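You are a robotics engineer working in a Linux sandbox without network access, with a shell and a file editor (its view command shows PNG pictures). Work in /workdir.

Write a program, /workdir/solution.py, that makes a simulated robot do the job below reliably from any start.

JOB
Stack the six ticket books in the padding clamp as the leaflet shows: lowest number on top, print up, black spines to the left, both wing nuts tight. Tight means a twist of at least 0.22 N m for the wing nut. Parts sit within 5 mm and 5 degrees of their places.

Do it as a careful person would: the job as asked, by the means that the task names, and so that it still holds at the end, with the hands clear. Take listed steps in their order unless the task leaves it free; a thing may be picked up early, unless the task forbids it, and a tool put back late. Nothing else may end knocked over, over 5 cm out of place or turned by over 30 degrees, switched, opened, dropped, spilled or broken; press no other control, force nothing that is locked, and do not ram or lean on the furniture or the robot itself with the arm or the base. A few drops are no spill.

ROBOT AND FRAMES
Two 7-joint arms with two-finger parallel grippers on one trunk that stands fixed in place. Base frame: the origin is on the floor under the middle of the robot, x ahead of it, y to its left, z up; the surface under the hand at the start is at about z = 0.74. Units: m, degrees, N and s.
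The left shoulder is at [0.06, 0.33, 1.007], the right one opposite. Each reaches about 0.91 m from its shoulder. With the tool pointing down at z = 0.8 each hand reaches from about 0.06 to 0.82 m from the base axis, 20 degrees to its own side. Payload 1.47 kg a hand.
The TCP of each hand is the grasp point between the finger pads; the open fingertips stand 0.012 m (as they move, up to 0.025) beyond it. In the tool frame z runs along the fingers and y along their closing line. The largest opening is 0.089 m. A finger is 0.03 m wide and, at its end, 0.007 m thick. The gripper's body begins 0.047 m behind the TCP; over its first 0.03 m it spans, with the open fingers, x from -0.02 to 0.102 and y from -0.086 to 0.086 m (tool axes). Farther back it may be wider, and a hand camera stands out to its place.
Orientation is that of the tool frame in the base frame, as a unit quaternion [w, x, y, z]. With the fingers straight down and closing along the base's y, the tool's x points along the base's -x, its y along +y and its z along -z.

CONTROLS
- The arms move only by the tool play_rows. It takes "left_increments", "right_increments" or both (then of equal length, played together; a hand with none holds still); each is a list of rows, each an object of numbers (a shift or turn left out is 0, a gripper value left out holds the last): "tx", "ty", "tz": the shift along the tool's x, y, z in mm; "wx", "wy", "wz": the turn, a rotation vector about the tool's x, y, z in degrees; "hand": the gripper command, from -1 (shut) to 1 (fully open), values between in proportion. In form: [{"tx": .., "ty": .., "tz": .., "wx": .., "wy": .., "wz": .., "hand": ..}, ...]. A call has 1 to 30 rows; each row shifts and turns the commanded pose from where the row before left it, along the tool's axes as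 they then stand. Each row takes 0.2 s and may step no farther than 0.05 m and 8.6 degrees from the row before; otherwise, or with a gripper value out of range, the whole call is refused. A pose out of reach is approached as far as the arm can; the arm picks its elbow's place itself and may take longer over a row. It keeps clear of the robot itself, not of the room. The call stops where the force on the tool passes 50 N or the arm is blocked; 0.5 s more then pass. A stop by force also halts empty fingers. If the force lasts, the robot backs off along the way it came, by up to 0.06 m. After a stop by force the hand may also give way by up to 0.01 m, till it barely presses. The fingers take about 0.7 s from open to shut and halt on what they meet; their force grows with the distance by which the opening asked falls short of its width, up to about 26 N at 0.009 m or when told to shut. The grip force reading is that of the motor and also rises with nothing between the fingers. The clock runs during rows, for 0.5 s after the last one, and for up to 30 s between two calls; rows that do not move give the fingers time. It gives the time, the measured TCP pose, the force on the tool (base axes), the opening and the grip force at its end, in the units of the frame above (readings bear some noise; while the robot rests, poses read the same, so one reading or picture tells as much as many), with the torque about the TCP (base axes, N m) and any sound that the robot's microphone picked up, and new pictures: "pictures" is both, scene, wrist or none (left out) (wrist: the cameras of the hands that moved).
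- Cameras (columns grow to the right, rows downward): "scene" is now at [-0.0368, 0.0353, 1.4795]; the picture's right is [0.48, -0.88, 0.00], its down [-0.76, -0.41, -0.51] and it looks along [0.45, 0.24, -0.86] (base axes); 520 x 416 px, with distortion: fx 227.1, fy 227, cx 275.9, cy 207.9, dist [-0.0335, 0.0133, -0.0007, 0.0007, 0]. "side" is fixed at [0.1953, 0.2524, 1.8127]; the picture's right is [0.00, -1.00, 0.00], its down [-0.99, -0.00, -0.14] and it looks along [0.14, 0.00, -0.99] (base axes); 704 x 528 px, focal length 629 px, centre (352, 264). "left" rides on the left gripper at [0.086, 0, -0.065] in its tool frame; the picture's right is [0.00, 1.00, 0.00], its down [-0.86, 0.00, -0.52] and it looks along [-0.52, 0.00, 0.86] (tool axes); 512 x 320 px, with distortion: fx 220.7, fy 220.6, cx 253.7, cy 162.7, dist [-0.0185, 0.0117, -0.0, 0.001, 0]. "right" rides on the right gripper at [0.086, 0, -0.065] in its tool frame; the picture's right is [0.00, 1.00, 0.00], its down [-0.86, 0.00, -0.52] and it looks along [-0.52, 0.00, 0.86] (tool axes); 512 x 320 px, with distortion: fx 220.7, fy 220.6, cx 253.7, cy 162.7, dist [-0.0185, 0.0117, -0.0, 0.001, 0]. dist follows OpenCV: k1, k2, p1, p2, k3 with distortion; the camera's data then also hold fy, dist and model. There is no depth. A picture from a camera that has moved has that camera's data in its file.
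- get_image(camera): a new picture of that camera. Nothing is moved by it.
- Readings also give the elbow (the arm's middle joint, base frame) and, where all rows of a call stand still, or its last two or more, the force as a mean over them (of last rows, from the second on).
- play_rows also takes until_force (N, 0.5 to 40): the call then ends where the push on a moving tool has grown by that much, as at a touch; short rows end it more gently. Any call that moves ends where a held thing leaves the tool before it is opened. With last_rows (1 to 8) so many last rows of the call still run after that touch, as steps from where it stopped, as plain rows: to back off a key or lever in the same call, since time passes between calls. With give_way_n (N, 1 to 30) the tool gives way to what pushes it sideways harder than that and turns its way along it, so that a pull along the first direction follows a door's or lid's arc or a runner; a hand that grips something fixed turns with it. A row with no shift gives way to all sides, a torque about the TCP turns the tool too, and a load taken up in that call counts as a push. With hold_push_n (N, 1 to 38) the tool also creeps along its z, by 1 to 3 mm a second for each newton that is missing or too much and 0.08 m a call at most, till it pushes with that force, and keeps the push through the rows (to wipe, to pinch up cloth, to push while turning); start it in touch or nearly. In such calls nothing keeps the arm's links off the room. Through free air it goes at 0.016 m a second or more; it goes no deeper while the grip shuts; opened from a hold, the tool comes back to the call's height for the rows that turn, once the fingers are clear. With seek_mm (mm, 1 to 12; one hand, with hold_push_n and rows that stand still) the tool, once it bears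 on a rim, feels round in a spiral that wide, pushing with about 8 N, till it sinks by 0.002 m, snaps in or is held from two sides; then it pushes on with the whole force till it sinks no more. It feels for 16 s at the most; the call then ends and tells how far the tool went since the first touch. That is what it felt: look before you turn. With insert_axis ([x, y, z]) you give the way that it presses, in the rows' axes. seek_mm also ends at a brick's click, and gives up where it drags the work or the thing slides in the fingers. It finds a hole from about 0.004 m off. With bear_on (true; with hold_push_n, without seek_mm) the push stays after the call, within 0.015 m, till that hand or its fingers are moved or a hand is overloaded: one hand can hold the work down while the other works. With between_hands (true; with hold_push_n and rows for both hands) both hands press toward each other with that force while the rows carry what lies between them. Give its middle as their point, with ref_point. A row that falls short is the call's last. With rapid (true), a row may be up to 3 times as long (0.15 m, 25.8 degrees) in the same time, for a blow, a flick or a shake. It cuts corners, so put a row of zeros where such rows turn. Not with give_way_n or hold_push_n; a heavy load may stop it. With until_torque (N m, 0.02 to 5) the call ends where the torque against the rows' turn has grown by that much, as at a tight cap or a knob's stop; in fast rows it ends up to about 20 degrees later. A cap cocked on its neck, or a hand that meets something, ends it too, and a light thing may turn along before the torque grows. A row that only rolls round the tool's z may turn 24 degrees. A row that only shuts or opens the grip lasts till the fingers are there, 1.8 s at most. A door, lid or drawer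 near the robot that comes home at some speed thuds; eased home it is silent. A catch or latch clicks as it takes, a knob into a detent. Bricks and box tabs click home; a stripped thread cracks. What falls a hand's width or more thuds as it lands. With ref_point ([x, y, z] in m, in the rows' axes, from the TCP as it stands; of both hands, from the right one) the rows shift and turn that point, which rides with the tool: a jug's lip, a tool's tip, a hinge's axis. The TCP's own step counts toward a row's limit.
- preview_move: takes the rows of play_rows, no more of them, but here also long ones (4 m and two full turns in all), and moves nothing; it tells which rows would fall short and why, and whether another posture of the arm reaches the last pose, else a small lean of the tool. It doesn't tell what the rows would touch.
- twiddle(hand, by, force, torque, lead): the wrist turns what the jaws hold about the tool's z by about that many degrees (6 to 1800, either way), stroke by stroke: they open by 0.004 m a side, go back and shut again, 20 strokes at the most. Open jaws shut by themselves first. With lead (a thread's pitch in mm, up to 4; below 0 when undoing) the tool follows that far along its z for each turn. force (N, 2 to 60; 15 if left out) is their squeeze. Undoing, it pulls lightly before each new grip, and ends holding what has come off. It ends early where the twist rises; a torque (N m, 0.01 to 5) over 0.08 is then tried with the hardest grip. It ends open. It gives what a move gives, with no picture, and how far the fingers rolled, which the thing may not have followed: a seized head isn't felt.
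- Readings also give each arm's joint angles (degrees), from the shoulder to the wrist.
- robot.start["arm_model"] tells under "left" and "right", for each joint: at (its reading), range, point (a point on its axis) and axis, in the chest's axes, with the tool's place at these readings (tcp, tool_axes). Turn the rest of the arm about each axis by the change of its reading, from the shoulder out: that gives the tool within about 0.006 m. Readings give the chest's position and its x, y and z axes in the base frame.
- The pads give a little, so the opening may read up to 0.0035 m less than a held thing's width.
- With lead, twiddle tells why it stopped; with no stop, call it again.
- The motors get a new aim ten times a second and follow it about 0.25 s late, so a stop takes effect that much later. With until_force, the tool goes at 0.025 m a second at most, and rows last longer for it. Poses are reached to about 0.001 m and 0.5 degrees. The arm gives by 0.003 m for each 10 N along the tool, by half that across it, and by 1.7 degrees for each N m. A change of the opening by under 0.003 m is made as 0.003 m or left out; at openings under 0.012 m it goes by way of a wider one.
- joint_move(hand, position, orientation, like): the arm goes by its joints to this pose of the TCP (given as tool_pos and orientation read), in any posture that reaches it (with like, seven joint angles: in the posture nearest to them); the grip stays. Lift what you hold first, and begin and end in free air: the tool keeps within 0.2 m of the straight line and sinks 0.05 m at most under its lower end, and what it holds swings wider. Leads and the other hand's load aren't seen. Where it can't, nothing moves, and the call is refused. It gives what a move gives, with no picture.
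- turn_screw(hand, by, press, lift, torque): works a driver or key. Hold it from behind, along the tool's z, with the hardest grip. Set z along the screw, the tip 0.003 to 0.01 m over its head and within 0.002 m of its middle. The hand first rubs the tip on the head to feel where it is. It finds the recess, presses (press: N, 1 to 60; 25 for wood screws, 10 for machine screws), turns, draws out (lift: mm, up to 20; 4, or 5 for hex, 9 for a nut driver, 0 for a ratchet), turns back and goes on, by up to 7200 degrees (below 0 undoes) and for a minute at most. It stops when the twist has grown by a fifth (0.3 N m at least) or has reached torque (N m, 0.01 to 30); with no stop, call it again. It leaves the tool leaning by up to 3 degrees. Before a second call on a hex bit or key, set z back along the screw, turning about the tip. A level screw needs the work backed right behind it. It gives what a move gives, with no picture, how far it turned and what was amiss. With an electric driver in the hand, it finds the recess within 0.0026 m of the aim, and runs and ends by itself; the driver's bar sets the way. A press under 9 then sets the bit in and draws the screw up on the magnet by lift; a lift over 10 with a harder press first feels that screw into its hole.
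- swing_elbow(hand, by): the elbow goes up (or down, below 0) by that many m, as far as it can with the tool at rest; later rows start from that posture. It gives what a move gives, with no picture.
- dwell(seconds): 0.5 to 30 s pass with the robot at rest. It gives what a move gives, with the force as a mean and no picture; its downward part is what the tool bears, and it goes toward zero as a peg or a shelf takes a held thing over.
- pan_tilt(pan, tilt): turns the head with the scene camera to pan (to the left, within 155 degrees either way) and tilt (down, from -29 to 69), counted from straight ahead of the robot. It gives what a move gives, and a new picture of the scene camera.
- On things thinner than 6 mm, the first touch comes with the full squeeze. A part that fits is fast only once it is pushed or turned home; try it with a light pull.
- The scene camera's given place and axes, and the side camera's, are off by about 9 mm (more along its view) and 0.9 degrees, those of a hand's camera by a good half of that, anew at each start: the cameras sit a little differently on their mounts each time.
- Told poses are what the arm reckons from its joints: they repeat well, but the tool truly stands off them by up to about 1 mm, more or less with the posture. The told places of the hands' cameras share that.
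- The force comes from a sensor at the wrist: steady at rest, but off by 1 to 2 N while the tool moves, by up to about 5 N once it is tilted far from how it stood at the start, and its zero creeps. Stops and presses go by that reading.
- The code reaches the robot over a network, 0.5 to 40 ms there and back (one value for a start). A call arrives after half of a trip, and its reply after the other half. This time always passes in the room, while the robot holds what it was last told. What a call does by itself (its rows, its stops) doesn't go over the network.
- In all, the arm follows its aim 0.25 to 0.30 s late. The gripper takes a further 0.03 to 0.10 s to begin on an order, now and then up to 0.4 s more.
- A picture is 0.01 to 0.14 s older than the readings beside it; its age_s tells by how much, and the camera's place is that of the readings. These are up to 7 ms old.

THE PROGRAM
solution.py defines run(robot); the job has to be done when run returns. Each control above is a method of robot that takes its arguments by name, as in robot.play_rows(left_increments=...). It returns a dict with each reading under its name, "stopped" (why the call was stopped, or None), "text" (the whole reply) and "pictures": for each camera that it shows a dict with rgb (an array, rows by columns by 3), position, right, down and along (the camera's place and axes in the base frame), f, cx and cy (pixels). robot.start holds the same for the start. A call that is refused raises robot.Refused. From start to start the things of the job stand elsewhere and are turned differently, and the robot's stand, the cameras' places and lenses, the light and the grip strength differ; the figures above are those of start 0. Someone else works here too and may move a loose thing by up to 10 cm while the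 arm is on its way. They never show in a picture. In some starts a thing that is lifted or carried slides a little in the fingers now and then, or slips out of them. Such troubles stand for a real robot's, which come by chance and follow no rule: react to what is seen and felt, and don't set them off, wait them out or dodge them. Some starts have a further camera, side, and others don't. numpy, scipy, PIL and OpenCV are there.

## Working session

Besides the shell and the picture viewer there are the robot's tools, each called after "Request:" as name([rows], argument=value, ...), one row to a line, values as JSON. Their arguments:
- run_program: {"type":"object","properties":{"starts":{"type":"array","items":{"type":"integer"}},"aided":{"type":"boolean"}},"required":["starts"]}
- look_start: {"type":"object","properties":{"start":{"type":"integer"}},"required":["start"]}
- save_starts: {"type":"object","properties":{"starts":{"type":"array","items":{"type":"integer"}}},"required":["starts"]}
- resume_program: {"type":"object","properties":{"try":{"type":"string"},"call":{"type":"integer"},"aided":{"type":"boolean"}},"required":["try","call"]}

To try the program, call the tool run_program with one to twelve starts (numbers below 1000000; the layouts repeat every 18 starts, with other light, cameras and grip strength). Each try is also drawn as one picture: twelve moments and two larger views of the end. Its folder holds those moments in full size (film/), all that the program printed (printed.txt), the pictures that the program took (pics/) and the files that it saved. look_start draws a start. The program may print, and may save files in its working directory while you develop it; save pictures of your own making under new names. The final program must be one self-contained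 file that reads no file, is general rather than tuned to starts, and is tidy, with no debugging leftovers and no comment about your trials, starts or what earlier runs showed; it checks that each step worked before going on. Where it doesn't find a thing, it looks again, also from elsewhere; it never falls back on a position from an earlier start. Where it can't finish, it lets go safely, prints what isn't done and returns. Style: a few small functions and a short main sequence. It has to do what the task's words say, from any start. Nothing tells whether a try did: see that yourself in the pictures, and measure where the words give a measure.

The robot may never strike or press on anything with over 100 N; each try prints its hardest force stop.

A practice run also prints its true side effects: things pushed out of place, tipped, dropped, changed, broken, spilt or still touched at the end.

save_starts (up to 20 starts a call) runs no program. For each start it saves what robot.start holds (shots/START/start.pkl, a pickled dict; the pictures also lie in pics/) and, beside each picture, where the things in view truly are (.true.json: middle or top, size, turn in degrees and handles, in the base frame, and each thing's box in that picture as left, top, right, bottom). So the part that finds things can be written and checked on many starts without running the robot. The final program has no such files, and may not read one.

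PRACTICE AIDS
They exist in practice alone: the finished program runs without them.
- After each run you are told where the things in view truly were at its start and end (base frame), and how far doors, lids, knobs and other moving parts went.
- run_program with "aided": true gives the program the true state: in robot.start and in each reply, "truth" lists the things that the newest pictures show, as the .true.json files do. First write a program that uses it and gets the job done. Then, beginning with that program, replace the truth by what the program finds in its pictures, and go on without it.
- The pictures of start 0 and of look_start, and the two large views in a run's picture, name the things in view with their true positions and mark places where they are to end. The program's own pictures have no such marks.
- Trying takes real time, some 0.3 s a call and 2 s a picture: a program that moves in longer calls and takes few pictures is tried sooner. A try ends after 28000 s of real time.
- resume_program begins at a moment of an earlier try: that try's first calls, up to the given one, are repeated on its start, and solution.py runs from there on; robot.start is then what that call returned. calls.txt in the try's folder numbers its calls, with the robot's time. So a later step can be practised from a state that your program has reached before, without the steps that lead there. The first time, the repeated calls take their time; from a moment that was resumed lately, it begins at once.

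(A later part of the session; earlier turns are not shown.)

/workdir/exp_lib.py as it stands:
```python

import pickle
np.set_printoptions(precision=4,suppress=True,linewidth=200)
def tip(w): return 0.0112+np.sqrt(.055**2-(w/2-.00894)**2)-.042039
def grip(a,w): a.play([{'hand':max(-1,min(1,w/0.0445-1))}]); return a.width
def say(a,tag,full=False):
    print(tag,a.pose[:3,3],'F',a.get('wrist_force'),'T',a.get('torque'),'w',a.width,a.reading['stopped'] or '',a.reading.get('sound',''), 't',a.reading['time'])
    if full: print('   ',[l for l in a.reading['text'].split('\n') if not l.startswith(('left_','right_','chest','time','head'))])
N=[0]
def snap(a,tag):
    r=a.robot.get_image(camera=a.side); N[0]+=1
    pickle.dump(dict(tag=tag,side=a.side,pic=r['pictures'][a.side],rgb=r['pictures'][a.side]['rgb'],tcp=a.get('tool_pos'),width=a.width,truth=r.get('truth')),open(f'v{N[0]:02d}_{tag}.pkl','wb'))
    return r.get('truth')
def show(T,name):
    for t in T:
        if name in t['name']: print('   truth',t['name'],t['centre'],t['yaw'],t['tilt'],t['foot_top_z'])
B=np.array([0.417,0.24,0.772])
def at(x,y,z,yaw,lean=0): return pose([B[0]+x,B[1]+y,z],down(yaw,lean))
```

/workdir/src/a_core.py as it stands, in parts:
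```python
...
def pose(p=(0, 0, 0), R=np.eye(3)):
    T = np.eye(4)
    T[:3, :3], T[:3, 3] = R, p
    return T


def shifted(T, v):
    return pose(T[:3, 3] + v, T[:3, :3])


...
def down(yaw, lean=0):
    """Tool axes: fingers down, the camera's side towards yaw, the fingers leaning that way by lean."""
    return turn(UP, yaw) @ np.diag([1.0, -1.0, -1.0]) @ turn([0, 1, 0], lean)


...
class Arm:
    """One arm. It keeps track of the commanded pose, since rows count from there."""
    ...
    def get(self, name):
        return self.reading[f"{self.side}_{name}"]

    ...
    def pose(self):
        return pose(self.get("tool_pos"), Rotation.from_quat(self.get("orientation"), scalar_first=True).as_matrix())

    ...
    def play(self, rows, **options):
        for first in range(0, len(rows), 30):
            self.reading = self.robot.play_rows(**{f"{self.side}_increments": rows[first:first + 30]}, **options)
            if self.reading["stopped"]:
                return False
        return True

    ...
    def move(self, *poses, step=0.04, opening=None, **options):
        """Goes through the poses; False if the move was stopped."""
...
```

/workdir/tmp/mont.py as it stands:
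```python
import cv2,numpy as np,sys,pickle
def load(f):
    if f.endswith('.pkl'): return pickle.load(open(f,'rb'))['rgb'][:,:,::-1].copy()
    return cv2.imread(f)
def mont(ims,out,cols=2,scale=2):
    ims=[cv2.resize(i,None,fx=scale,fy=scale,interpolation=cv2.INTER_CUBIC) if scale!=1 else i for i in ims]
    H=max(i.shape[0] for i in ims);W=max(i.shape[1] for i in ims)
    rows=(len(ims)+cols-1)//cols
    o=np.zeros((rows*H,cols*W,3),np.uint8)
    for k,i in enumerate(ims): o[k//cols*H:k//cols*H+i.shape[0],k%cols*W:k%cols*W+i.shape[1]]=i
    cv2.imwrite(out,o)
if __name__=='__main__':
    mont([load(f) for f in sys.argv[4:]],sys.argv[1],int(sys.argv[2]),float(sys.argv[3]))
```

View /workdir/tmp/a.png

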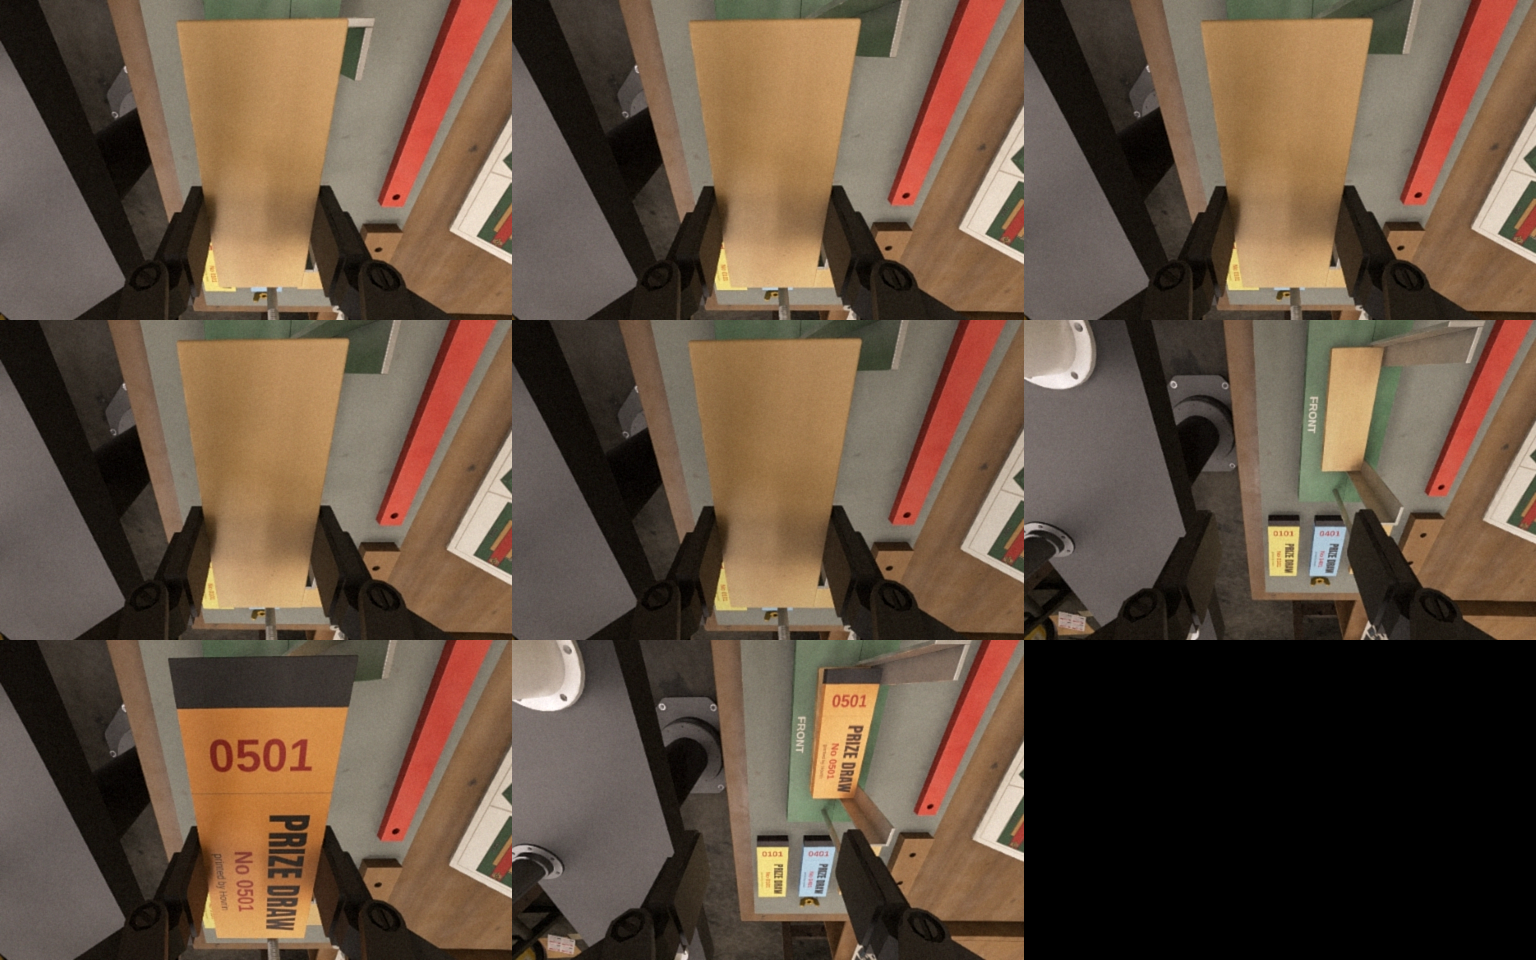

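```bash
cd /workdir && sed -n 28,38p runs/010_start5/calls.txt | cut -c1-250; ls runs/010_start5/film; python - <<'E'
import pickle,cv2,sys
sys.path.insert(0,'tmp')
from mont import *
a=load('runs/010_start5/v06_b.pkl')[0:220,250:512]; b=load('runs/009_start5/v04_in.pkl')[90:200,180:310]; c=load('runs/009_start5/v03_over.pkl')[90:200,180:310]
mont([cv2.resize(a,None,fx=2,fy=2,interpolation=cv2.INTER_CUBIC),cv2.resize(b,None,fx=4,fy=4,interpolation=cv2.INTER_CUBIC),cv2.resize(c,None,fx=4,fy=4,interpolation=cv2.INTER_CUBIC)],'tmp/a.png',3,1)
E
```

```text
28 72.8 s play_rows
29 72.8 s get_image
30 74.3 s play_rows
31 76.1 s play_rows
32 78.0 s play_rows
33 79.5 s play_rows
34 81.4 s play_rows
35 83.1 s play_rows
36 83.2 s get_image
37 89.7 s play_rows
38 90.7 s play_rows
00_0s.png
01_13s.png
02_21s.png
03_37s.png
04_49s.png
05_76s.png
06_81s.png
07_99s.png
08_119s.png
09_136s.png
10_144s.png
11_162s.png
```

View /workdir/tmp/a.png

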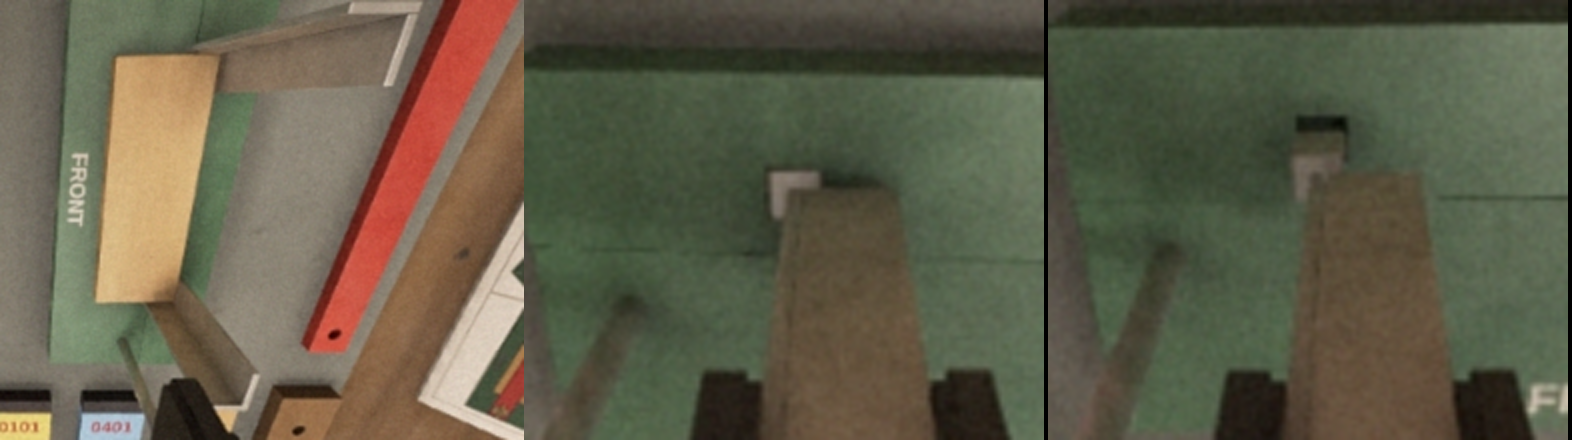

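```bash
cd /workdir
sed -i "s/a.reading\['stopped'\] or ''/(a.reading['stopped'] or '')[:70]/" exp_lib.py
cat > body.py <<'E'
def layer(L,x,y,level):
    o=0.009; z=0.752+tip(0.052)+0.002; fw=0.010 if level<0.81 else 0.002
    L.move(pose([x,y-o,0.98],down(90)),opening=0.060)
    L.move(pose([x,y-o,z+0.02],down(90))); L.move(pose([x,y-o,z],down(90)),step=0.005,until_force=5)
    grip(L,0)
    lift=L.pose[2,3]-0.752
    L.move(pose([x,y-o,0.98],down(90)))
    L.move(at(-fw,-o,0.98,90),at(-fw,-o,0.897+lift,90))
    L.move(at(-fw,-o,level+lift-0.002,90),step=0.005,until_force=2.5); say(L,f'lower (want {level+lift:.4f})')
    grip(L,0.060)
    if fw>0.005:
        zp=level+tip(0.06)+0.003
        L.move(shifted(L.aim,[0,0,0.025]),at(-0.085,-o,zp+0.022,90),at(-0.085,-o,zp,90),step=0.02)
        L.move(at(-0.026-0.044-0.002,-o,zp,90),step=0.004,until_force=6); say(L,'push')
        L.move(shifted(L.aim,[-0.01,0,0]),at(-0.08,-o,0.98,90))
    else: L.move(at(-fw,-o,0.99,90))
def run(robot):
    L,R=Arm(robot,'left'),Arm(robot,'right')
    L.move(at(-0.09,0,0.98,90),opening=0.02)
    for d in (0.0015,0.003,0.006,0.012,0.019):
        z=0.774+tip(L.width)-d
        L.move(at(-0.085,0,z,90)); L.move(at(-0.06,0,z,90),step=0.001,until_force=2.5)
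        print(d,'thick',round(B[0]-0.052-L.pose[0,3]-L.width/2,4),L.get('wrist_force'),round(0.774+tip(L.width)-L.pose[2,3],4))
        L.move(at(-0.085,0,z,90))
    L.move(at(-0.03,0,0.83,90)); L.move(at(-0.03,0,0.78,90),step=0.002,until_force=2.5); print('plate',L.pose[2,3]-tip(L.width),L.get('wrist_force'))
    L.move(at(-0.03,0,0.98,90))
    level=.774
    for x,y,th in ((.52,.24,.012),(.344,.48,.016),(.422,0,.016),(.501,.48,.016),(.422,.48,.016),(.344,0,.016),(.58,.48,.016),(.501,0,.012)):
        layer(L,x,y,level); level+=th
E
cat src/a_core.py exp_lib.py body.py > solution.py
```

```text
(no output)
```

Request:
resume_program(try="009_start5", call=29, aided=true)

```text
start 5: the program ran to its end; ended at 263 s after 97 calls; force stops 0; side effects: none; picture: runs/011_start5/film.png
truly, at the start (base frame, m): corner guide middle [0.573, 0.047, 0.819], turned -90.0 degrees; corner guide middle [0.573, -0.023, 0.819], turned -90.0 degrees; orange ticket book middle [0.344, 0.48, 0.76], turned -90.0 degrees; blue ticket book middle [0.422, 0.0, 0.76], turned -90.0 degrees; green ticket book middle [0.501, 0.48, 0.76], turned -90.0 degrees; pink ticket book middle [0.422, 0.48, 0.76], turned -90.0 degrees; yellow ticket book middle [0.344, 0.0, 0.76], turned -90.0 degrees; white ticket book middle [0.58, 0.48, 0.76], turned -90.0 degrees; pressing board middle [0.501, 0.0, 0.758], turned -90.0 degrees; pressing board middle [0.52, 0.24, 0.758], turned -90.0 degrees; top bar middle [0.581, 0.24, 0.758], turned -90.0 degrees; steel collar middle [0.457, 0.586, 0.756], turned -25.0 degrees; steel collar middle [0.562, -0.145, 0.756], turned 159.0 degrees; wing nut middle [0.402, 0.598, 0.763], turned 0.0 degrees; wing nut middle [0.419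, -0.093, 0.763], turned -178.0 degrees; padding clamp base middle [0.417, 0.24, 0.839], turned -90.0 degrees
truly, at the end (base frame, m): corner guide middle [0.439, 0.305, 0.823], turned 0.0 degrees; corner guide middle [0.439, 0.175, 0.824], turned -90.0 degrees; orange ticket book middle [0.416, 0.24, 0.794], turned -89.0 degrees; blue ticket book middle [0.416, 0.24, 0.81], turned -89.0 degrees; green ticket book middle [0.416, 0.24, 0.826], turned -90.0 degrees; pink ticket book middle [0.417, 0.239, 0.842], turned -89.0 degrees; yellow ticket book middle [0.415, 0.24, 0.858], turned -90.0 degrees; white ticket book middle [0.416, 0.24, 0.874], turned -90.0 degrees; pressing board middle [0.415, 0.24, 0.888], turned -90.0 degrees; pressing board middle [0.417, 0.24, 0.78], turned -89.0 degrees; top bar middle [0.581, 0.24, 0.758], turned -90.0 degrees; steel collar middle [0.457, 0.586, 0.756], turned -25.0 degrees; steel collar middle [0.562, -0.145, 0.756], turned 159.0 degrees; wing nut middle [0.402, 0.598, 0.763], turned 0.0 degrees; wing nut middle [0.419, -0.093, 0.763], turned -178.0 degrees; padding clamp base middle [0.418, 0.24, 0.839], turned -90.0 degrees
0.0015 thick 0.0079 [-1.6, -0.3, 0.3] 0.0016
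0.003 thick 0.0077 [-1.6, -0.2, 0.4] 0.003
0.006 thick 0.0084 [-0.6, -0.5, 0.3] 0.0056
0.012 thick 0.0147 [-0.8, -0.2, 0.2] 0.0124
0.019 thick 0.0145 [-1.4, -0.2, 0.2] 0.0193
plate 0.7757457240473893 [0.2, 0.0, 0.6]
lower (want 0.7982) [0.4073 0.2313 0.7974] F [0.1, 0.1, 0.7] T [-0.04, -0.01, 0.0] w 0.052 stopped in row 27 (left hand): the force on the tool changed by as muc  t 125.3
push [0.3457 0.2308 0.7974] F [0.1, -0.2, 0.4] T [0.04, 0.02, -0.01] w 0.06   t 130.2
lower (want 0.8097) [0.4062 0.2306 0.8108] F [0.2, 0.1, 0.8] T [0.02, 0.04, -0.01] w 0.052 stopped in row 24 (left hand): the force on the tool changed by as muc  t 148.8
push [0.3447 0.2312 0.809 ] F [-0.1, -0.1, 0.1] T [0.02, 0.04, 0.0] w 0.0604   t 153.7
lower (want 0.8262) [0.4073 0.2315 0.8249] F [0.1, -0.2, 0.4] T [-0.01, 0.02, -0.01] w 0.052 stopped in row 21 (left hand): the force on the tool changed by as muc  t 171.7
push [0.3449 0.2306 0.8248] F [-0.2, -0.1, 0.0] T [0.04, 0.03, 0.0] w 0.06   t 176.5
lower (want 0.8418) [0.4152 0.2314 0.8408] F [0.4, 0.1, 0.4] T [0.02, 0.07, -0.01] w 0.052 stopped in row 18 (left hand): the force on the tool changed by as muc  t 194.4
lower (want 0.8575) [0.4165 0.2311 0.859 ] F [0.4, -0.2, -0.1] T [0.03, 0.02, 0.0] w 0.052 stopped in row 14 (left hand): the force on the tool changed by as muc  t 211.5
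lower (want 0.8737) [0.4144 0.2312 0.8732] F [0.3, -0.3, 0.1] T [0.13, 0.07, -0.01] w 0.052 stopped in row 11 (left hand): the force on the tool changed by as muc  t 228.3
lower (want 0.8901) [0.4153 0.2312 0.8887] F [0.2, -0.2, -0.2] T [-0.01, 0.03, -0.02] w 0.052   t 244.4
lower (want 0.9062) [0.415  0.2309 0.9045] F [0.4, -0.5, -0.1] T [0.04, 0.05, -0.02] w 0.052   t 259.8
```

```bash
cd /workdir
tail -1 runs/011_start5/calls.txt
cat > body.py <<'E'
def run(robot):
    L,R=Arm(robot,'left'),Arm(robot,'right'); B[0]=0.418
    o=-0.03; z=0.752+tip(0.028)+0.002
    L.move(pose([.581,.24-o,0.98],down(90)),opening=0.042)
    L.move(pose([.581,.24-o,z+0.02],down(90))); L.move(pose([.581,.24-o,z],down(90)),step=0.005,until_force=5)
    grip(L,0); lift=L.pose[2,3]-0.752
    L.move(pose([.581,.24-o,0.98],down(90))); say(L,'lifted')
    for ex,ey in ((0,0.004),(0.003,0),(0,0.0025),(0.0015,0),(0,0.0015),(0,0)):
        L.move(at(ex,-o+ey,0.98,90),at(ex,-o+ey,0.929+lift,90))
        T=snap(L,'bar'); show(T,'bar')
        L.move(at(ex,-o+ey,0.912+lift,90),step=0.002,until_force=2.5); say(L,f'{ex,ey} bottom {L.pose[2,3]-lift:.4f}')
    L.move(at(0,-o,0.892+lift,90),step=0.004,until_force=4); say(L,f'bottom {L.pose[2,3]-lift:.4f}')
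    grip(L,0.042); L.move(at(0,-o,1.0,90)); T=snap(L,'bar'); show(T,'bar'); show(T,'base')
E
cat src/a_core.py exp_lib.py body.py > solution.py
```

```text
126 262.5 s play_rows
```

Request:
resume_program(try="011_start5", call=126, aided=true)

```text
start 5: the program ran to its end; ended at 292 s after 27 calls; force stops 0; side effects: none; picture: runs/012_start5/film.png
truly, at the start (base frame, m): corner guide middle [0.573, 0.047, 0.819], turned -90.0 degrees; corner guide middle [0.573, -0.023, 0.819], turned -90.0 degrees; orange ticket book middle [0.344, 0.48, 0.76], turned -90.0 degrees; blue ticket book middle [0.422, 0.0, 0.76], turned -90.0 degrees; green ticket book middle [0.501, 0.48, 0.76], turned -90.0 degrees; pink ticket book middle [0.422, 0.48, 0.76], turned -90.0 degrees; yellow ticket book middle [0.344, 0.0, 0.76], turned -90.0 degrees; white ticket book middle [0.58, 0.48, 0.76], turned -90.0 degrees; pressing board middle [0.501, 0.0, 0.758], turned -90.0 degrees; pressing board middle [0.52, 0.24, 0.758], turned -90.0 degrees; top bar middle [0.581, 0.24, 0.758], turned -90.0 degrees; steel collar middle [0.457, 0.586, 0.756], turned -25.0 degrees; steel collar middle [0.562, -0.145, 0.756], turned 159.0 degrees; wing nut middle [0.402, 0.598, 0.763], turned 0.0 degrees; wing nut middle [0.419, -0.093, 0.763], turned -178.0 degrees; padding clamp base middle [0.417, 0.24, 0.839], turned -90.0 degrees
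truly, at the end (base frame, m): corner guide middle [0.439, 0.305, 0.823], turned 0.0 degrees; corner guide middle [0.439, 0.175, 0.823], turned -90.0 degrees; orange ticket book middle [0.416, 0.24, 0.794], turned -89.0 degrees; blue ticket book middle [0.416, 0.24, 0.81], turned -89.0 degrees; green ticket book middle [0.416, 0.24, 0.826], turned -90.0 degrees; pink ticket book middle [0.417, 0.239, 0.842], turned -89.0 degrees; yellow ticket book middle [0.415, 0.24, 0.858], turned -90.0 degrees; white ticket book middle [0.416, 0.24, 0.874], turned -90.0 degrees; pressing board middle [0.415, 0.24, 0.888], turned -90.0 degrees; pressing board middle [0.417, 0.24, 0.78], turned -89.0 degrees; top bar middle [0.419, 0.241, 0.9], turned -90.0 degrees; steel collar middle [0.457, 0.586, 0.756], turned -25.0 degrees; steel collar middle [0.562, -0.145, 0.756], turned 159.0 degrees; wing nut middle [0.402, 0.598, 0.763], turned 0.0 degrees; wing nut middle [0.419, -0.093, 0.763], turned -178.0 degrees; padding clamp base middle [0.418, 0.24, 0.839], turned -90.0 degrees
lifted [0.5813 0.2695 0.9808] F [0.4, -0.2, -2.1] T [0.1, 0.06, -0.01] w 0.0281   t 270.8
   truth top bar [0.419, 0.244, 0.936] -90.0 0 [0.93, 0.943]
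(0, 0.004) bottom 0.9242 [0.4185 0.2741 0.9507] F [0.3, -0.3, -2.0] T [0.12, 0.06, 0.0] w 0.0281 stopped in row 5 (left hand): the force on the tool changed by as much  t 274.2
   truth top bar [0.421, 0.24, 0.937] -90.0 0 [0.93, 0.943]
(0.003, 0) bottom 0.9240 [0.4208 0.2699 0.9505] F [0.2, -0.2, -2.0] T [0.09, 0.03, -0.01] w 0.0281 stopped in row 5 (left hand): the force on the tool changed by as much  t 276.8
   truth top bar [0.418, 0.243, 0.936] -90.0 0 [0.929, 0.943]
(0, 0.0025) bottom 0.9246 [0.418  0.2721 0.9511] F [-0.2, -0.2, -1.1] T [0.04, 0.02, -0.04] w 0.0281 stopped in row 5 (left hand): the force on the tool changed by as much  t 279.5
   truth top bar [0.42, 0.241, 0.936] -90.0 0 [0.929, 0.943]
(0.0015, 0) bottom 0.9245 [0.4196 0.2696 0.951 ] F [0.2, -0.3, -1.7] T [0.1, 0.06, -0.02] w 0.0281 stopped in row 5 (left hand): the force on the tool changed by as much  t 282.1
   truth top bar [0.419, 0.242, 0.936] -90.0 0 [0.929, 0.942]
(0, 0.0015) bottom 0.9244 [0.4178 0.2717 0.9509] F [0.0, -0.3, -2.1] T [0.12, 0.01, -0.01] w 0.0281 stopped in row 4 (left hand): the force on the tool changed by as much  t 284.6
   truth top bar [0.418, 0.241, 0.936] -90.0 0 [0.93, 0.942]
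(0, 0) bottom 0.9115 [0.418  0.2701 0.938 ] F [0.2, -0.4, -1.9] T [0.13, 0.03, -0.01] w 0.0281   t 288.3
bottom 0.8934 [0.4184 0.2704 0.9199] F [0.3, -0.4, -2.1] T [0.14, 0.06, 0.0] w 0.0281 stopped in row 6 (left hand): the force on the tool changed by as much  t 290.2
   truth top bar [0.419, 0.241, 0.9] -90.0 0 [0.894, 0.906]
   truth padding clamp base [0.418, 0.24, 0.839] -90.0 0 [0.752, 0.925]
```

```bash
cd /workdir
tail -1 runs/012_start5/calls.txt; python tmp/mont.py tmp/a.png 3 1 runs/012_start5/v01*.pkl runs/012_start5/v06*.pkl runs/012_start5/v07*.pkl
cat > body.py <<'E'
def run(robot):
    L,R=Arm(robot,'left'),Arm(robot,'right'); B[0]=0.418
    x,y=.457,.586; z=0.752+tip(0.024)+0.0015; yaw=90
    L.move(pose([x,y,1.0],down(yaw)),opening=0.040)
    L.move(pose([x,y,z+0.03],down(yaw))); snap(L,'pre'); L.move(pose([x,y,z],down(yaw)),step=0.005,until_force=5); snap(L,'at')
    grip(L,0); lift=L.pose[2,3]-0.752; say(L,'grip')
    L.move(pose([x,y,1.0],down(yaw))); say(L,'lifted')
    for ex,ey,seek in ((0,0,0),(0.001,0,0),(0.002,0,4),(0,-0.003,4),(-0.0015,0.001,3)):
        L.move(at(ex,0.11+ey,0.97,yaw),at(ex,0.11+ey,0.929+lift,yaw))
        T=snap(L,'col'); show([t for t in T if t['centre'][2]>0.8],'collar'); show(T,'base')
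        L.move(at(ex,0.11+ey,0.918+lift,yaw),step=0.002,until_force=2); say(L,f'{ex,ey} bottom {L.pose[2,3]-lift:.4f}')
        if seek:
            L.play([{}]*3,hold_push_n=4,seek_mm=seek); say(L,f'seek bottom {L.pose[2,3]-lift:.4f}',True); L.aim=L.pose
    grip(L,0.04); L.move(at(0,0.11,1.0,yaw)); T=snap(L,'end'); show(T,'collar'); show(T,'base')
E
cat src/a_core.py exp_lib.py body.py > solution.py
```

```text
153 292.4 s get_image
```

View /workdir/tmp/a.png

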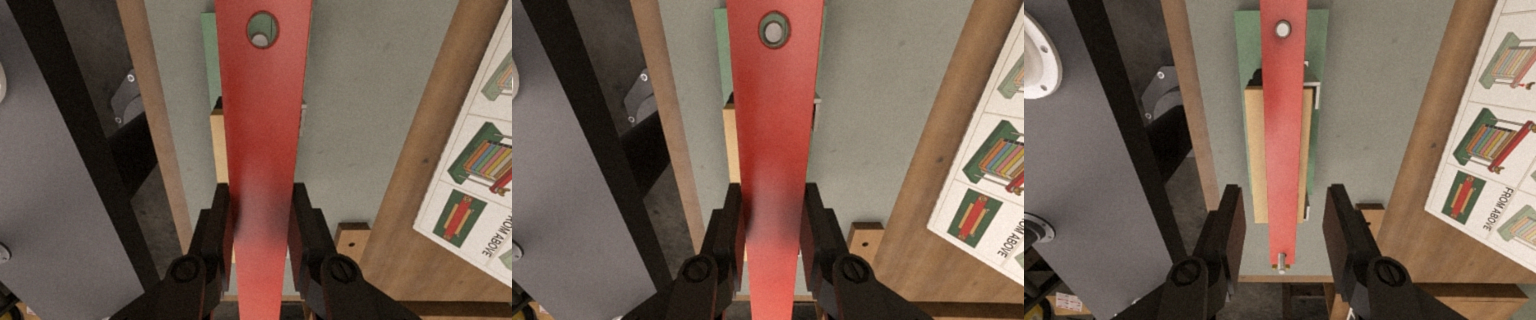

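Request:
resume_program(try="012_start5", call=153, aided=true)

```text
start 5: the program ran to its end; ended at 339 s after 28 calls; force stops 0; side effects: none; picture: runs/013_start5/film.png
truly, at the start (base frame, m): corner guide middle [0.573, 0.047, 0.819], turned -90.0 degrees; corner guide middle [0.573, -0.023, 0.819], turned -90.0 degrees; orange ticket book middle [0.344, 0.48, 0.76], turned -90.0 degrees; blue ticket book middle [0.422, 0.0, 0.76], turned -90.0 degrees; green ticket book middle [0.501, 0.48, 0.76], turned -90.0 degrees; pink ticket book middle [0.422, 0.48, 0.76], turned -90.0 degrees; yellow ticket book middle [0.344, 0.0, 0.76], turned -90.0 degrees; white ticket book middle [0.58, 0.48, 0.76], turned -90.0 degrees; pressing board middle [0.501, 0.0, 0.758], turned -90.0 degrees; pressing board middle [0.52, 0.24, 0.758], turned -90.0 degrees; top bar middle [0.581, 0.24, 0.758], turned -90.0 degrees; steel collar middle [0.457, 0.586, 0.756], turned -25.0 degrees; steel collar middle [0.562, -0.145, 0.756], turned 159.0 degrees; wing nut middle [0.402, 0.598, 0.763], turned 0.0 degrees; wing nut middle [0.419, -0.093, 0.763], turned -178.0 degrees; padding clamp base middle [0.417, 0.24, 0.839], turned -90.0 degrees
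truly, at the end (base frame, m): corner guide middle [0.439, 0.305, 0.823], turned 0.0 degrees; corner guide middle [0.439, 0.175, 0.824], turned -90.0 degrees; orange ticket book middle [0.416, 0.24, 0.794], turned -89.0 degrees; blue ticket book middle [0.416, 0.24, 0.81], turned -89.0 degrees; green ticket book middle [0.416, 0.24, 0.826], turned -90.0 degrees; pink ticket book middle [0.417, 0.239, 0.842], turned -89.0 degrees; yellow ticket book middle [0.415, 0.24, 0.858], turned -90.0 degrees; white ticket book middle [0.416, 0.24, 0.874], turned -90.0 degrees; pressing board middle [0.415, 0.24, 0.888], turned -90.0 degrees; pressing board middle [0.417, 0.24, 0.78], turned -89.0 degrees; top bar middle [0.419, 0.24, 0.9], turned -90.0 degrees; steel collar middle [0.418, 0.348, 0.91], turned -22.0 degrees; steel collar middle [0.562, -0.145, 0.756], turned 159.0 degrees; wing nut middle [0.402, 0.598, 0.763], turned 0.0 degrees; wing nut middle [0.419, -0.093, 0.763], turned -178.0 degrees; padding clamp base middle [0.418, 0.24, 0.839], turned -90.0 degrees
 much  t 307.6
   truth steel collar [0.42, 0.348, 0.931] -24.0 1 [0.927, 0.936]
   truth padding clamp base [0.418, 0.24, 0.839] -90.0 0 [0.752, 0.925]
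(0.002, 0) bottom 0.9268 [0.4197 0.35   0.9525] F [0.0, -0.3, 0.2] T [0.05, 0.02, -0.01] w 0.024 stopped in row 3 (left hand): the force on the tool changed by as much  t 309.9
seek bottom 0.9069 [0.4178 0.3498 0.9326] F [-0.1, -0.8, 1.7] T [0.08, 0.04, -0.01] w 0.024 stopped in row 3 (left hand): it sank and bears again, or is held from  t 316.0
    ["left joints allow a turn about the tool's z of: [320.0, -80.0]", 'the left tool went since the first touch: [-0.0023, -0.0002, -0.02]', 'stopped in row 3 (left hand): it sank and bears again, or is held from two sides; the commanded pose is now the measured one']
   truth steel collar [0.418, 0.346, 0.931] -24.0 0 [0.927, 0.935]
   truth padding clamp base [0.418, 0.24, 0.839] -90.0 0 [0.752, 0.925]
(0, -0.003) bottom 0.9268 [0.4181 0.3475 0.9525] F [-0.1, -0.4, 0.4] T [0.07, 0.02, 0.0] w 0.0236 stopped in row 3 (left hand): the force on the tool changed by as much  t 318.3
seek bottom 0.9067 [0.4175 0.3501 0.9324] F [0.0, -0.6, 2.1] T [0.08, 0.02, 0.0] w 0.0236 stopped in row 3 (left hand): it sank and bears again, or is held from  t 324.8
    ["left joints allow a turn about the tool's z of: [320.0, -80.0]", 'the left tool went since the first touch: [-0.001, 0.0026, -0.0201]', 'stopped in row 3 (left hand): it sank and bears again, or is held from two sides; the commanded pose is now the measured one']
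   truth steel collar [0.417, 0.349, 0.931] -23.0 1 [0.927, 0.935]
   truth padding clamp base [0.418, 0.24, 0.839] -90.0 0 [0.752, 0.925]
(-0.0015, 0.001) bottom 0.9257 [0.4166 0.3509 0.9514] F [1.0, -1.0, -0.2] T [0.03, 0.06, 0.0] w 0.0236 stopped in row 4 (left hand): the force on the tool changed by as much  t 327.2
seek bottom 0.9066 [0.418  0.3499 0.9323] F [-0.3, -1.0, 2.7] T [0.09, 0.04, -0.01] w 0.0236 stopped in row 3 (left hand): it sank and bears again, or is held from  t 336.4
    ["left joints allow a turn about the tool's z of: [320.0, -80.0]", 'the left tool went since the first touch: [0.0013, -0.0008, -0.0002]', 'stopped in row 3 (left hand): it sank and bears again, or is held from two sides; the commanded pose is now the measured one']
   truth steel collar [0.418, 0.348, 0.91] -22.0 0 [0.906, 0.914]
   truth steel collar [0.562, -0.145, 0.756] 159.0 0 [0.752, 0.76]
   truth padding clamp base [0.418, 0.24, 0.839] -90.0 0 [0.752, 0.925]
```

```bash
cd /workdir && head -8 runs/013_start5/printed.txt | cut -c1-150; tail -1 runs/013_start5/calls.txt
python tmp/mont.py tmp/b.png 3 1 runs/013_start5/v0[1-3]*.pkl runs/013_start5/v0[568]*.pkl
cat > body.py <<'E'
def run(robot):
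    L,R=Arm(robot,'left'),Arm(robot,'right'); B[0]=0.418
    x,y=.402,.598; z=0.752+tip(0.018)+0.002; yaw=0
    L.move(pose([x,y,1.0],down(yaw)),opening=0.034)
    L.move(pose([x,y,z+0.03],down(yaw))); snap(L,'pre'); L.move(pose([x,y,z],down(yaw)),step=0.005,until_force=5); snap(L,'at')
    grip(L,0); lift=L.pose[2,3]-0.752; say(L,'grip')
    L.move(pose([x,y,1.0],down(yaw))); say(L,'lifted')
    def nut(): show([t for t in snap(L,'nut') if t['centre'][2]>0.8],'nut')
    for ex,ey,seek in ((0.002,0.001,4),):
        L.move(at(ex,0.108+ey,0.98,yaw),at(ex,0.108+ey,0.929+lift,yaw)); nut()
        L.move(at(ex,0.108+ey,0.918+lift,yaw),step=0.002,until_force=2); say(L,f'{ex,ey} bottom {L.pose[2,3]-lift:.4f}')
        if seek:
            L.play([{}]*3,hold_push_n=4,seek_mm=seek); say(L,f'seek bottom {L.pose[2,3]-lift:.4f}',True); L.aim=L.pose
        nut()
    for k in range(2):
        L.play([{'wz':6}]*12,hold_push_n=4,until_torque=0.15); say(L,f'turn bottom {L.pose[2,3]-lift:.4f}',k==1); nut()
E
cat src/a_core.py exp_lib.py body.py > solution.py
```

```text
grip [0.4582 0.5862 0.7777] F [0.2, -0.3, 0.3] T [0.07, 0.02, 0.0] w 0.024   t 299.6
lifted [0.4564 0.5858 1.0001] F [0.1, -0.1, -0.4] T [0.02, 0.02, -0.01] w 0.024   t 301.6
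   truth steel collar [0.419, 0.348, 0.932] -24.0 0 [0.928, 0.936]
   truth padding clamp base [0.418, 0.24, 0.839] -90.0 0 [0.752, 0.925]
(0, 0) bottom 0.9260 [0.4179 0.3507 0.9517] F [0.1, -0.2, -0.1] T [0.04, 0.02, -0.01] w 0.024 stopped in row 4 (left hand): the force on the tool chan
   truth steel collar [0.42, 0.348, 0.931] -24.0 1 [0.927, 0.935]
   truth padding clamp base [0.418, 0.24, 0.839] -90.0 0 [0.752, 0.925]
(0.001, 0) bottom 0.9269 [0.4196 0.3499 0.9526] F [0.0, -0.2, 0.4] T [0.06, 0.02, -0.01] w 0.024 stopped in row 3 (left hand): the force on the tool c
181 338.5 s get_image
```

Request:
resume_program(try="013_start5", call=181, aided=true)

```text
start 5: the program ran to its end; ended at 361 s after 16 calls; force stops 0; side effects: pp nut1 is still touched; picture: runs/014_start5/film.png
truly, at the start (base frame, m): corner guide middle [0.573, 0.047, 0.819], turned -90.0 degrees; corner guide middle [0.573, -0.023, 0.819], turned -90.0 degrees; orange ticket book middle [0.344, 0.48, 0.76], turned -90.0 degrees; blue ticket book middle [0.422, 0.0, 0.76], turned -90.0 degrees; green ticket book middle [0.501, 0.48, 0.76], turned -90.0 degrees; pink ticket book middle [0.422, 0.48, 0.76], turned -90.0 degrees; yellow ticket book middle [0.344, 0.0, 0.76], turned -90.0 degrees; white ticket book middle [0.58, 0.48, 0.76], turned -90.0 degrees; pressing board middle [0.501, 0.0, 0.758], turned -90.0 degrees; pressing board middle [0.52, 0.24, 0.758], turned -90.0 degrees; top bar middle [0.581, 0.24, 0.758], turned -90.0 degrees; steel collar middle [0.457, 0.586, 0.756], turned -25.0 degrees; steel collar middle [0.562, -0.145, 0.756], turned 159.0 degrees; wing nut middle [0.402, 0.598, 0.763], turned 0.0 degrees; wing nut middle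 [0.419, -0.093, 0.763], turned -178.0 degrees; padding clamp base middle [0.417, 0.24, 0.839], turned -90.0 degrees
truly, at the end (base frame, m): corner guide middle [0.439, 0.305, 0.823], turned 0.0 degrees; corner guide middle [0.439, 0.175, 0.823], turned -90.0 degrees; orange ticket book middle [0.416, 0.241, 0.794], turned -89.0 degrees; blue ticket book middle [0.416, 0.24, 0.81], turned -89.0 degrees; green ticket book middle [0.416, 0.241, 0.826], turned -90.0 degrees; pink ticket book middle [0.417, 0.239, 0.842], turned -89.0 degrees; yellow ticket book middle [0.415, 0.24, 0.858], turned -90.0 degrees; white ticket book middle [0.416, 0.24, 0.874], turned -90.0 degrees; pressing board middle [0.415, 0.24, 0.888], turned -90.0 degrees; pressing board middle [0.417, 0.24, 0.78], turned -89.0 degrees; top bar middle [0.419, 0.241, 0.9], turned -90.0 degrees; steel collar middle [0.419, 0.348, 0.91], turned -22.0 degrees; steel collar middle [0.562, -0.145, 0.756], turned 159.0 degrees; wing nut middle [0.418, 0.348, 0.93], turned -141.0 degrees; wing nut middle [0.419, -0.093, 0.763], turned -178.0 degrees; padding clamp base middle [0.418, 0.24, 0.839], turned -90.0 degrees
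grip [0.4029 0.5974 0.7782] F [0.1, -0.3, 0.3] T [0.06, 0.04, 0.0] w 0.018   t 346.3
lifted [0.4011 0.5983 1.0005] F [0.2, -0.4, -0.2] T [0.05, 0.05, -0.02] w 0.018   t 348.2
   truth wing nut [0.419, 0.349, 0.939] 0.0 0 [0.928, 0.949]
(0.002, 0.001) bottom 0.9263 [0.4199 0.3489 0.9525] F [-0.1, -0.5, 0.0] T [0.05, 0.05, -0.01] w 0.018 stopped in row 4 (left hand): the force on the tool changed by as much  t 351.9
seek bottom 0.9209 [0.4189 0.3484 0.9471] F [0.1, -0.8, 0.3] T [0.07, 0.01, -0.03] w 0.018 stopped in row 3 (left hand): it sank and bears again, or is held from  t 355.3
    ["left joints allow a turn about the tool's z of: [230.0, -170.0]", 'the left tool went since the first touch: [-0.0008, -0.0005, -0.0052]', 'stopped in row 3 (left hand): it sank and bears again, or is held from two sides; the commanded pose is now the measured one']
   truth wing nut [0.418, 0.348, 0.93] 1.0 0 [0.92, 0.941]
turn bottom 0.9200 [0.4181 0.3467 0.9462] F [-4.3, -4.4, 4.5] T [0.04, 0.1, 0.02] w 0.018   t 358.3
   truth wing nut [0.418, 0.348, 0.93] -71.0 0 [0.919, 0.941]
turn bottom 0.9194 [0.4164 0.3471 0.9456] F [-7.2, -1.9, 3.6] T [-0.03, 0.16, 0.03] w 0.018   t 361.2
    ["left joints allow a turn about the tool's z of: [80.0, -320.0]"]
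   truth wing nut [0.418, 0.348, 0.93] -141.0 0 [0.919, 0.941]
```

View /workdir/tmp/b.png

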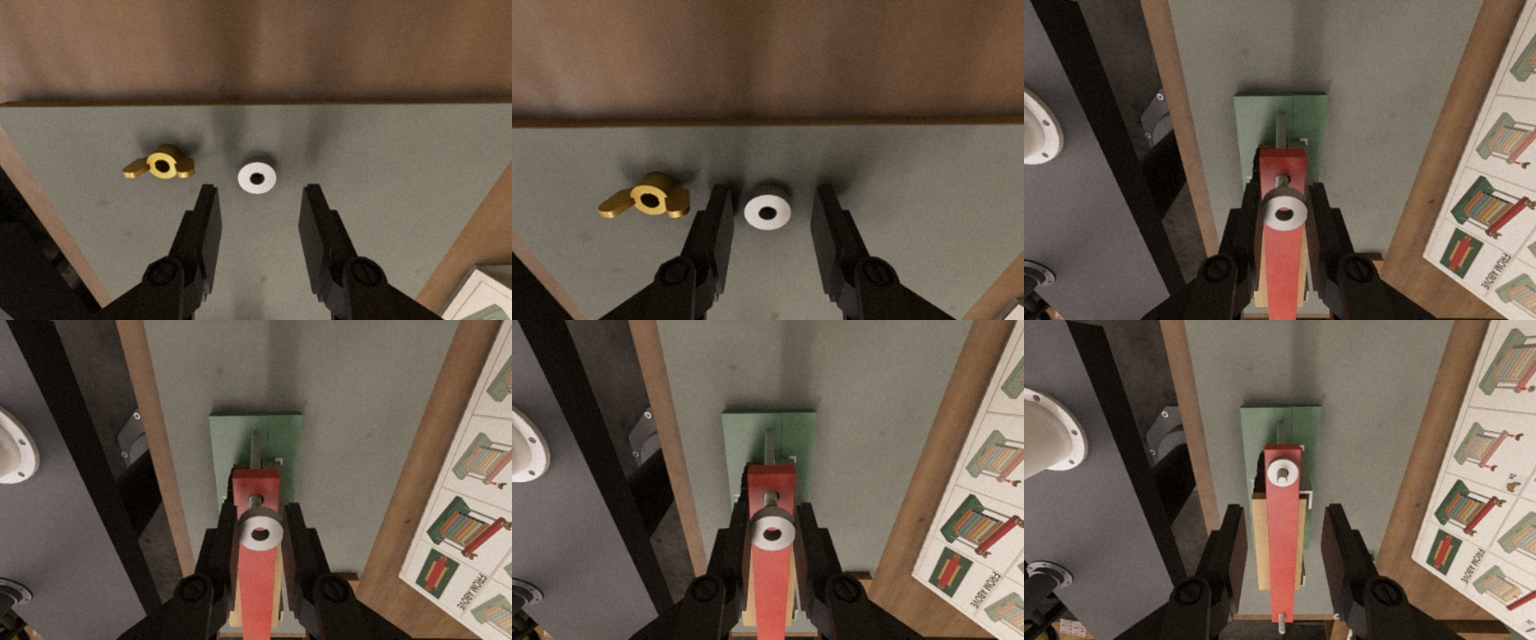

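```bash
cd /workdir && tail -1 runs/014_start5/calls.txt
python - <<'E'
import pickle,cv2,sys,glob
import numpy as np
sys.path.insert(0,'tmp')
from mont import *
ims=[]
for f in sorted(glob.glob('runs/005_start5/nut0*.pkl'))+['runs/013_start5/v02_at.pkl']+sorted(glob.glob('runs/014_start5/v0[2356]*.pkl'))+['runs/003_start7/p013.pkl']:
    a=load(f); h=cv2.cvtColor(a,cv2.COLOR_BGR2HSV); m=((h[...,0]>17)&(h[...,0]<28)&(h[...,1]>165)&(h[...,2]>70)).astype(np.uint8)
    n,l,st,c=cv2.connectedComponentsWithStats(cv2.dilate(m,np.ones((5,5))))
    k=[i for i in range(1,n) if 200<st[i,4]<5000]
    if not k: continue
    k=min(k,key=lambda i:np.hypot(*(c[i]-[256,180])))
    ims.append(cv2.getRectSubPix(a,(100,100),tuple(c[k])))
mont(ims,'tmp/a.png',5,3)
E
```

```text
197 361.3 s get_image
```

View /workdir/tmp/a.png

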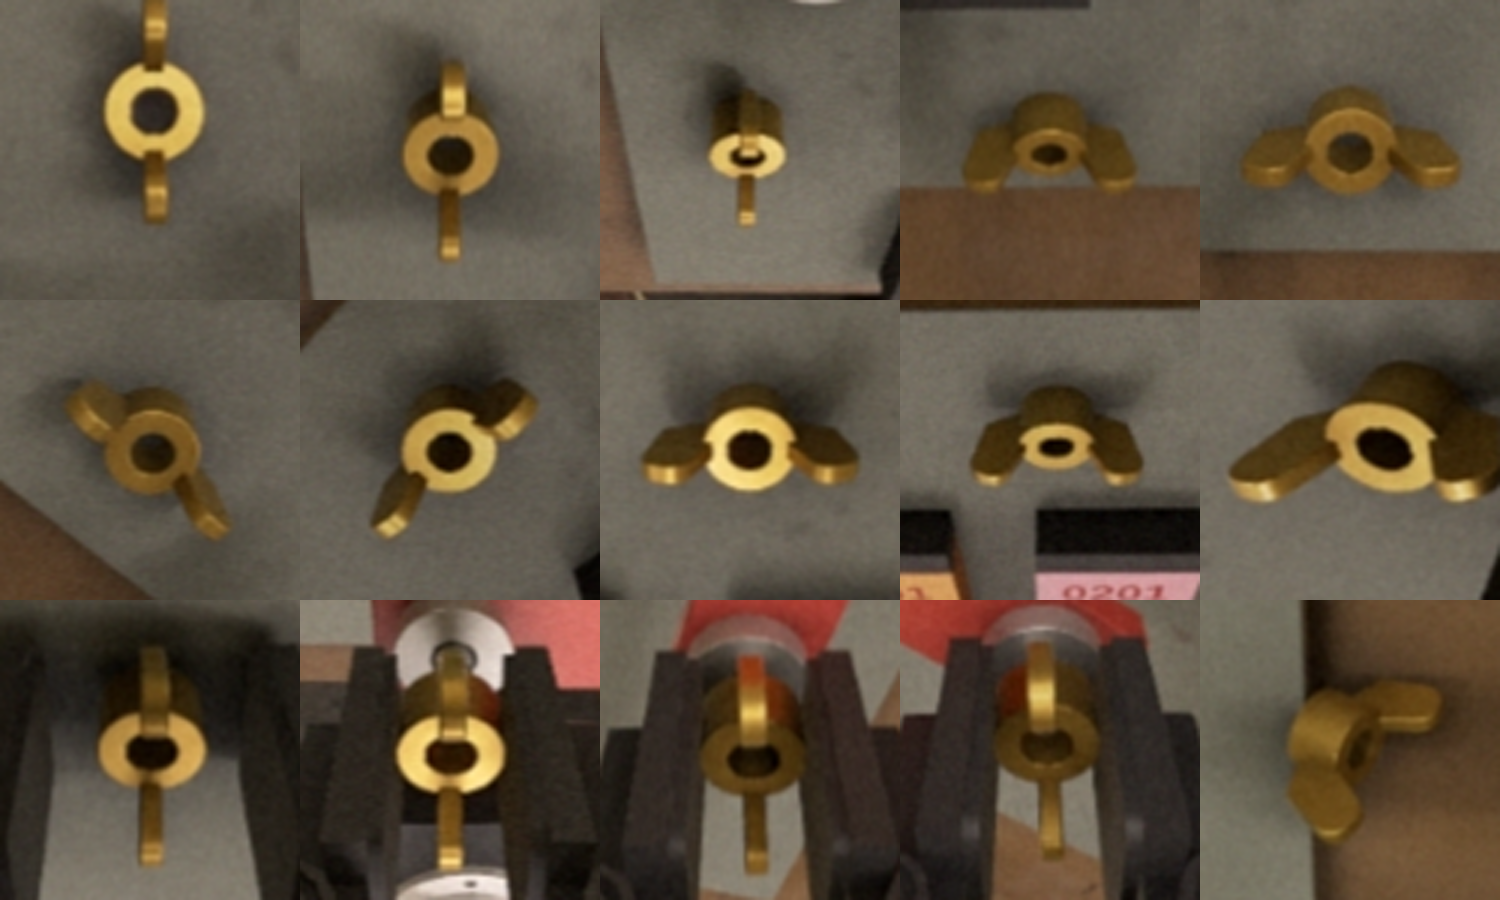

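```bash
cd /workdir && cat > body.py <<'E'
def run(robot):
    L,R=Arm(robot,'left'),Arm(robot,'right'); B[0]=0.418
    def nut(): show([t for t in snap(L,'nut') if t['centre'][2]>0.8],'nut')
    grip(L,0.05); L.aim=L.pose
    yaw=-141+180; 
    L.move(at(0,.108,0.975,-141)); L.move(at(0,.108,0.975,yaw)); L.move(at(0,.108,0.975,yaw+180-1e-3)) if False else None
    for k in range(13):
        grip(L,0.010)
        L.move(at(0,.108,0.945,yaw),step=0.002,until_force=2); top=L.pose[2,3]-tip(L.width)
        L.move(shifted(L.aim,[0,0,0.0015]))
        ok=L.move(pose(L.aim[:3,3],down(yaw-90)),pose(L.aim[:3,3],down(yaw-180)),until_torque=0.1)
        say(L,f'{k} top {top:.4f} yaw {L.yaw:.0f}')
        if k%4==0 or not ok: nut()
        if not ok: break
        L.move(at(0,.108,0.975,yaw-180),at(0,.108,0.975,yaw-90),at(0,.108,0.975,yaw))
E
cat src/a_core.py exp_lib.py body.py > solution.py
```

```text
(no output)
```

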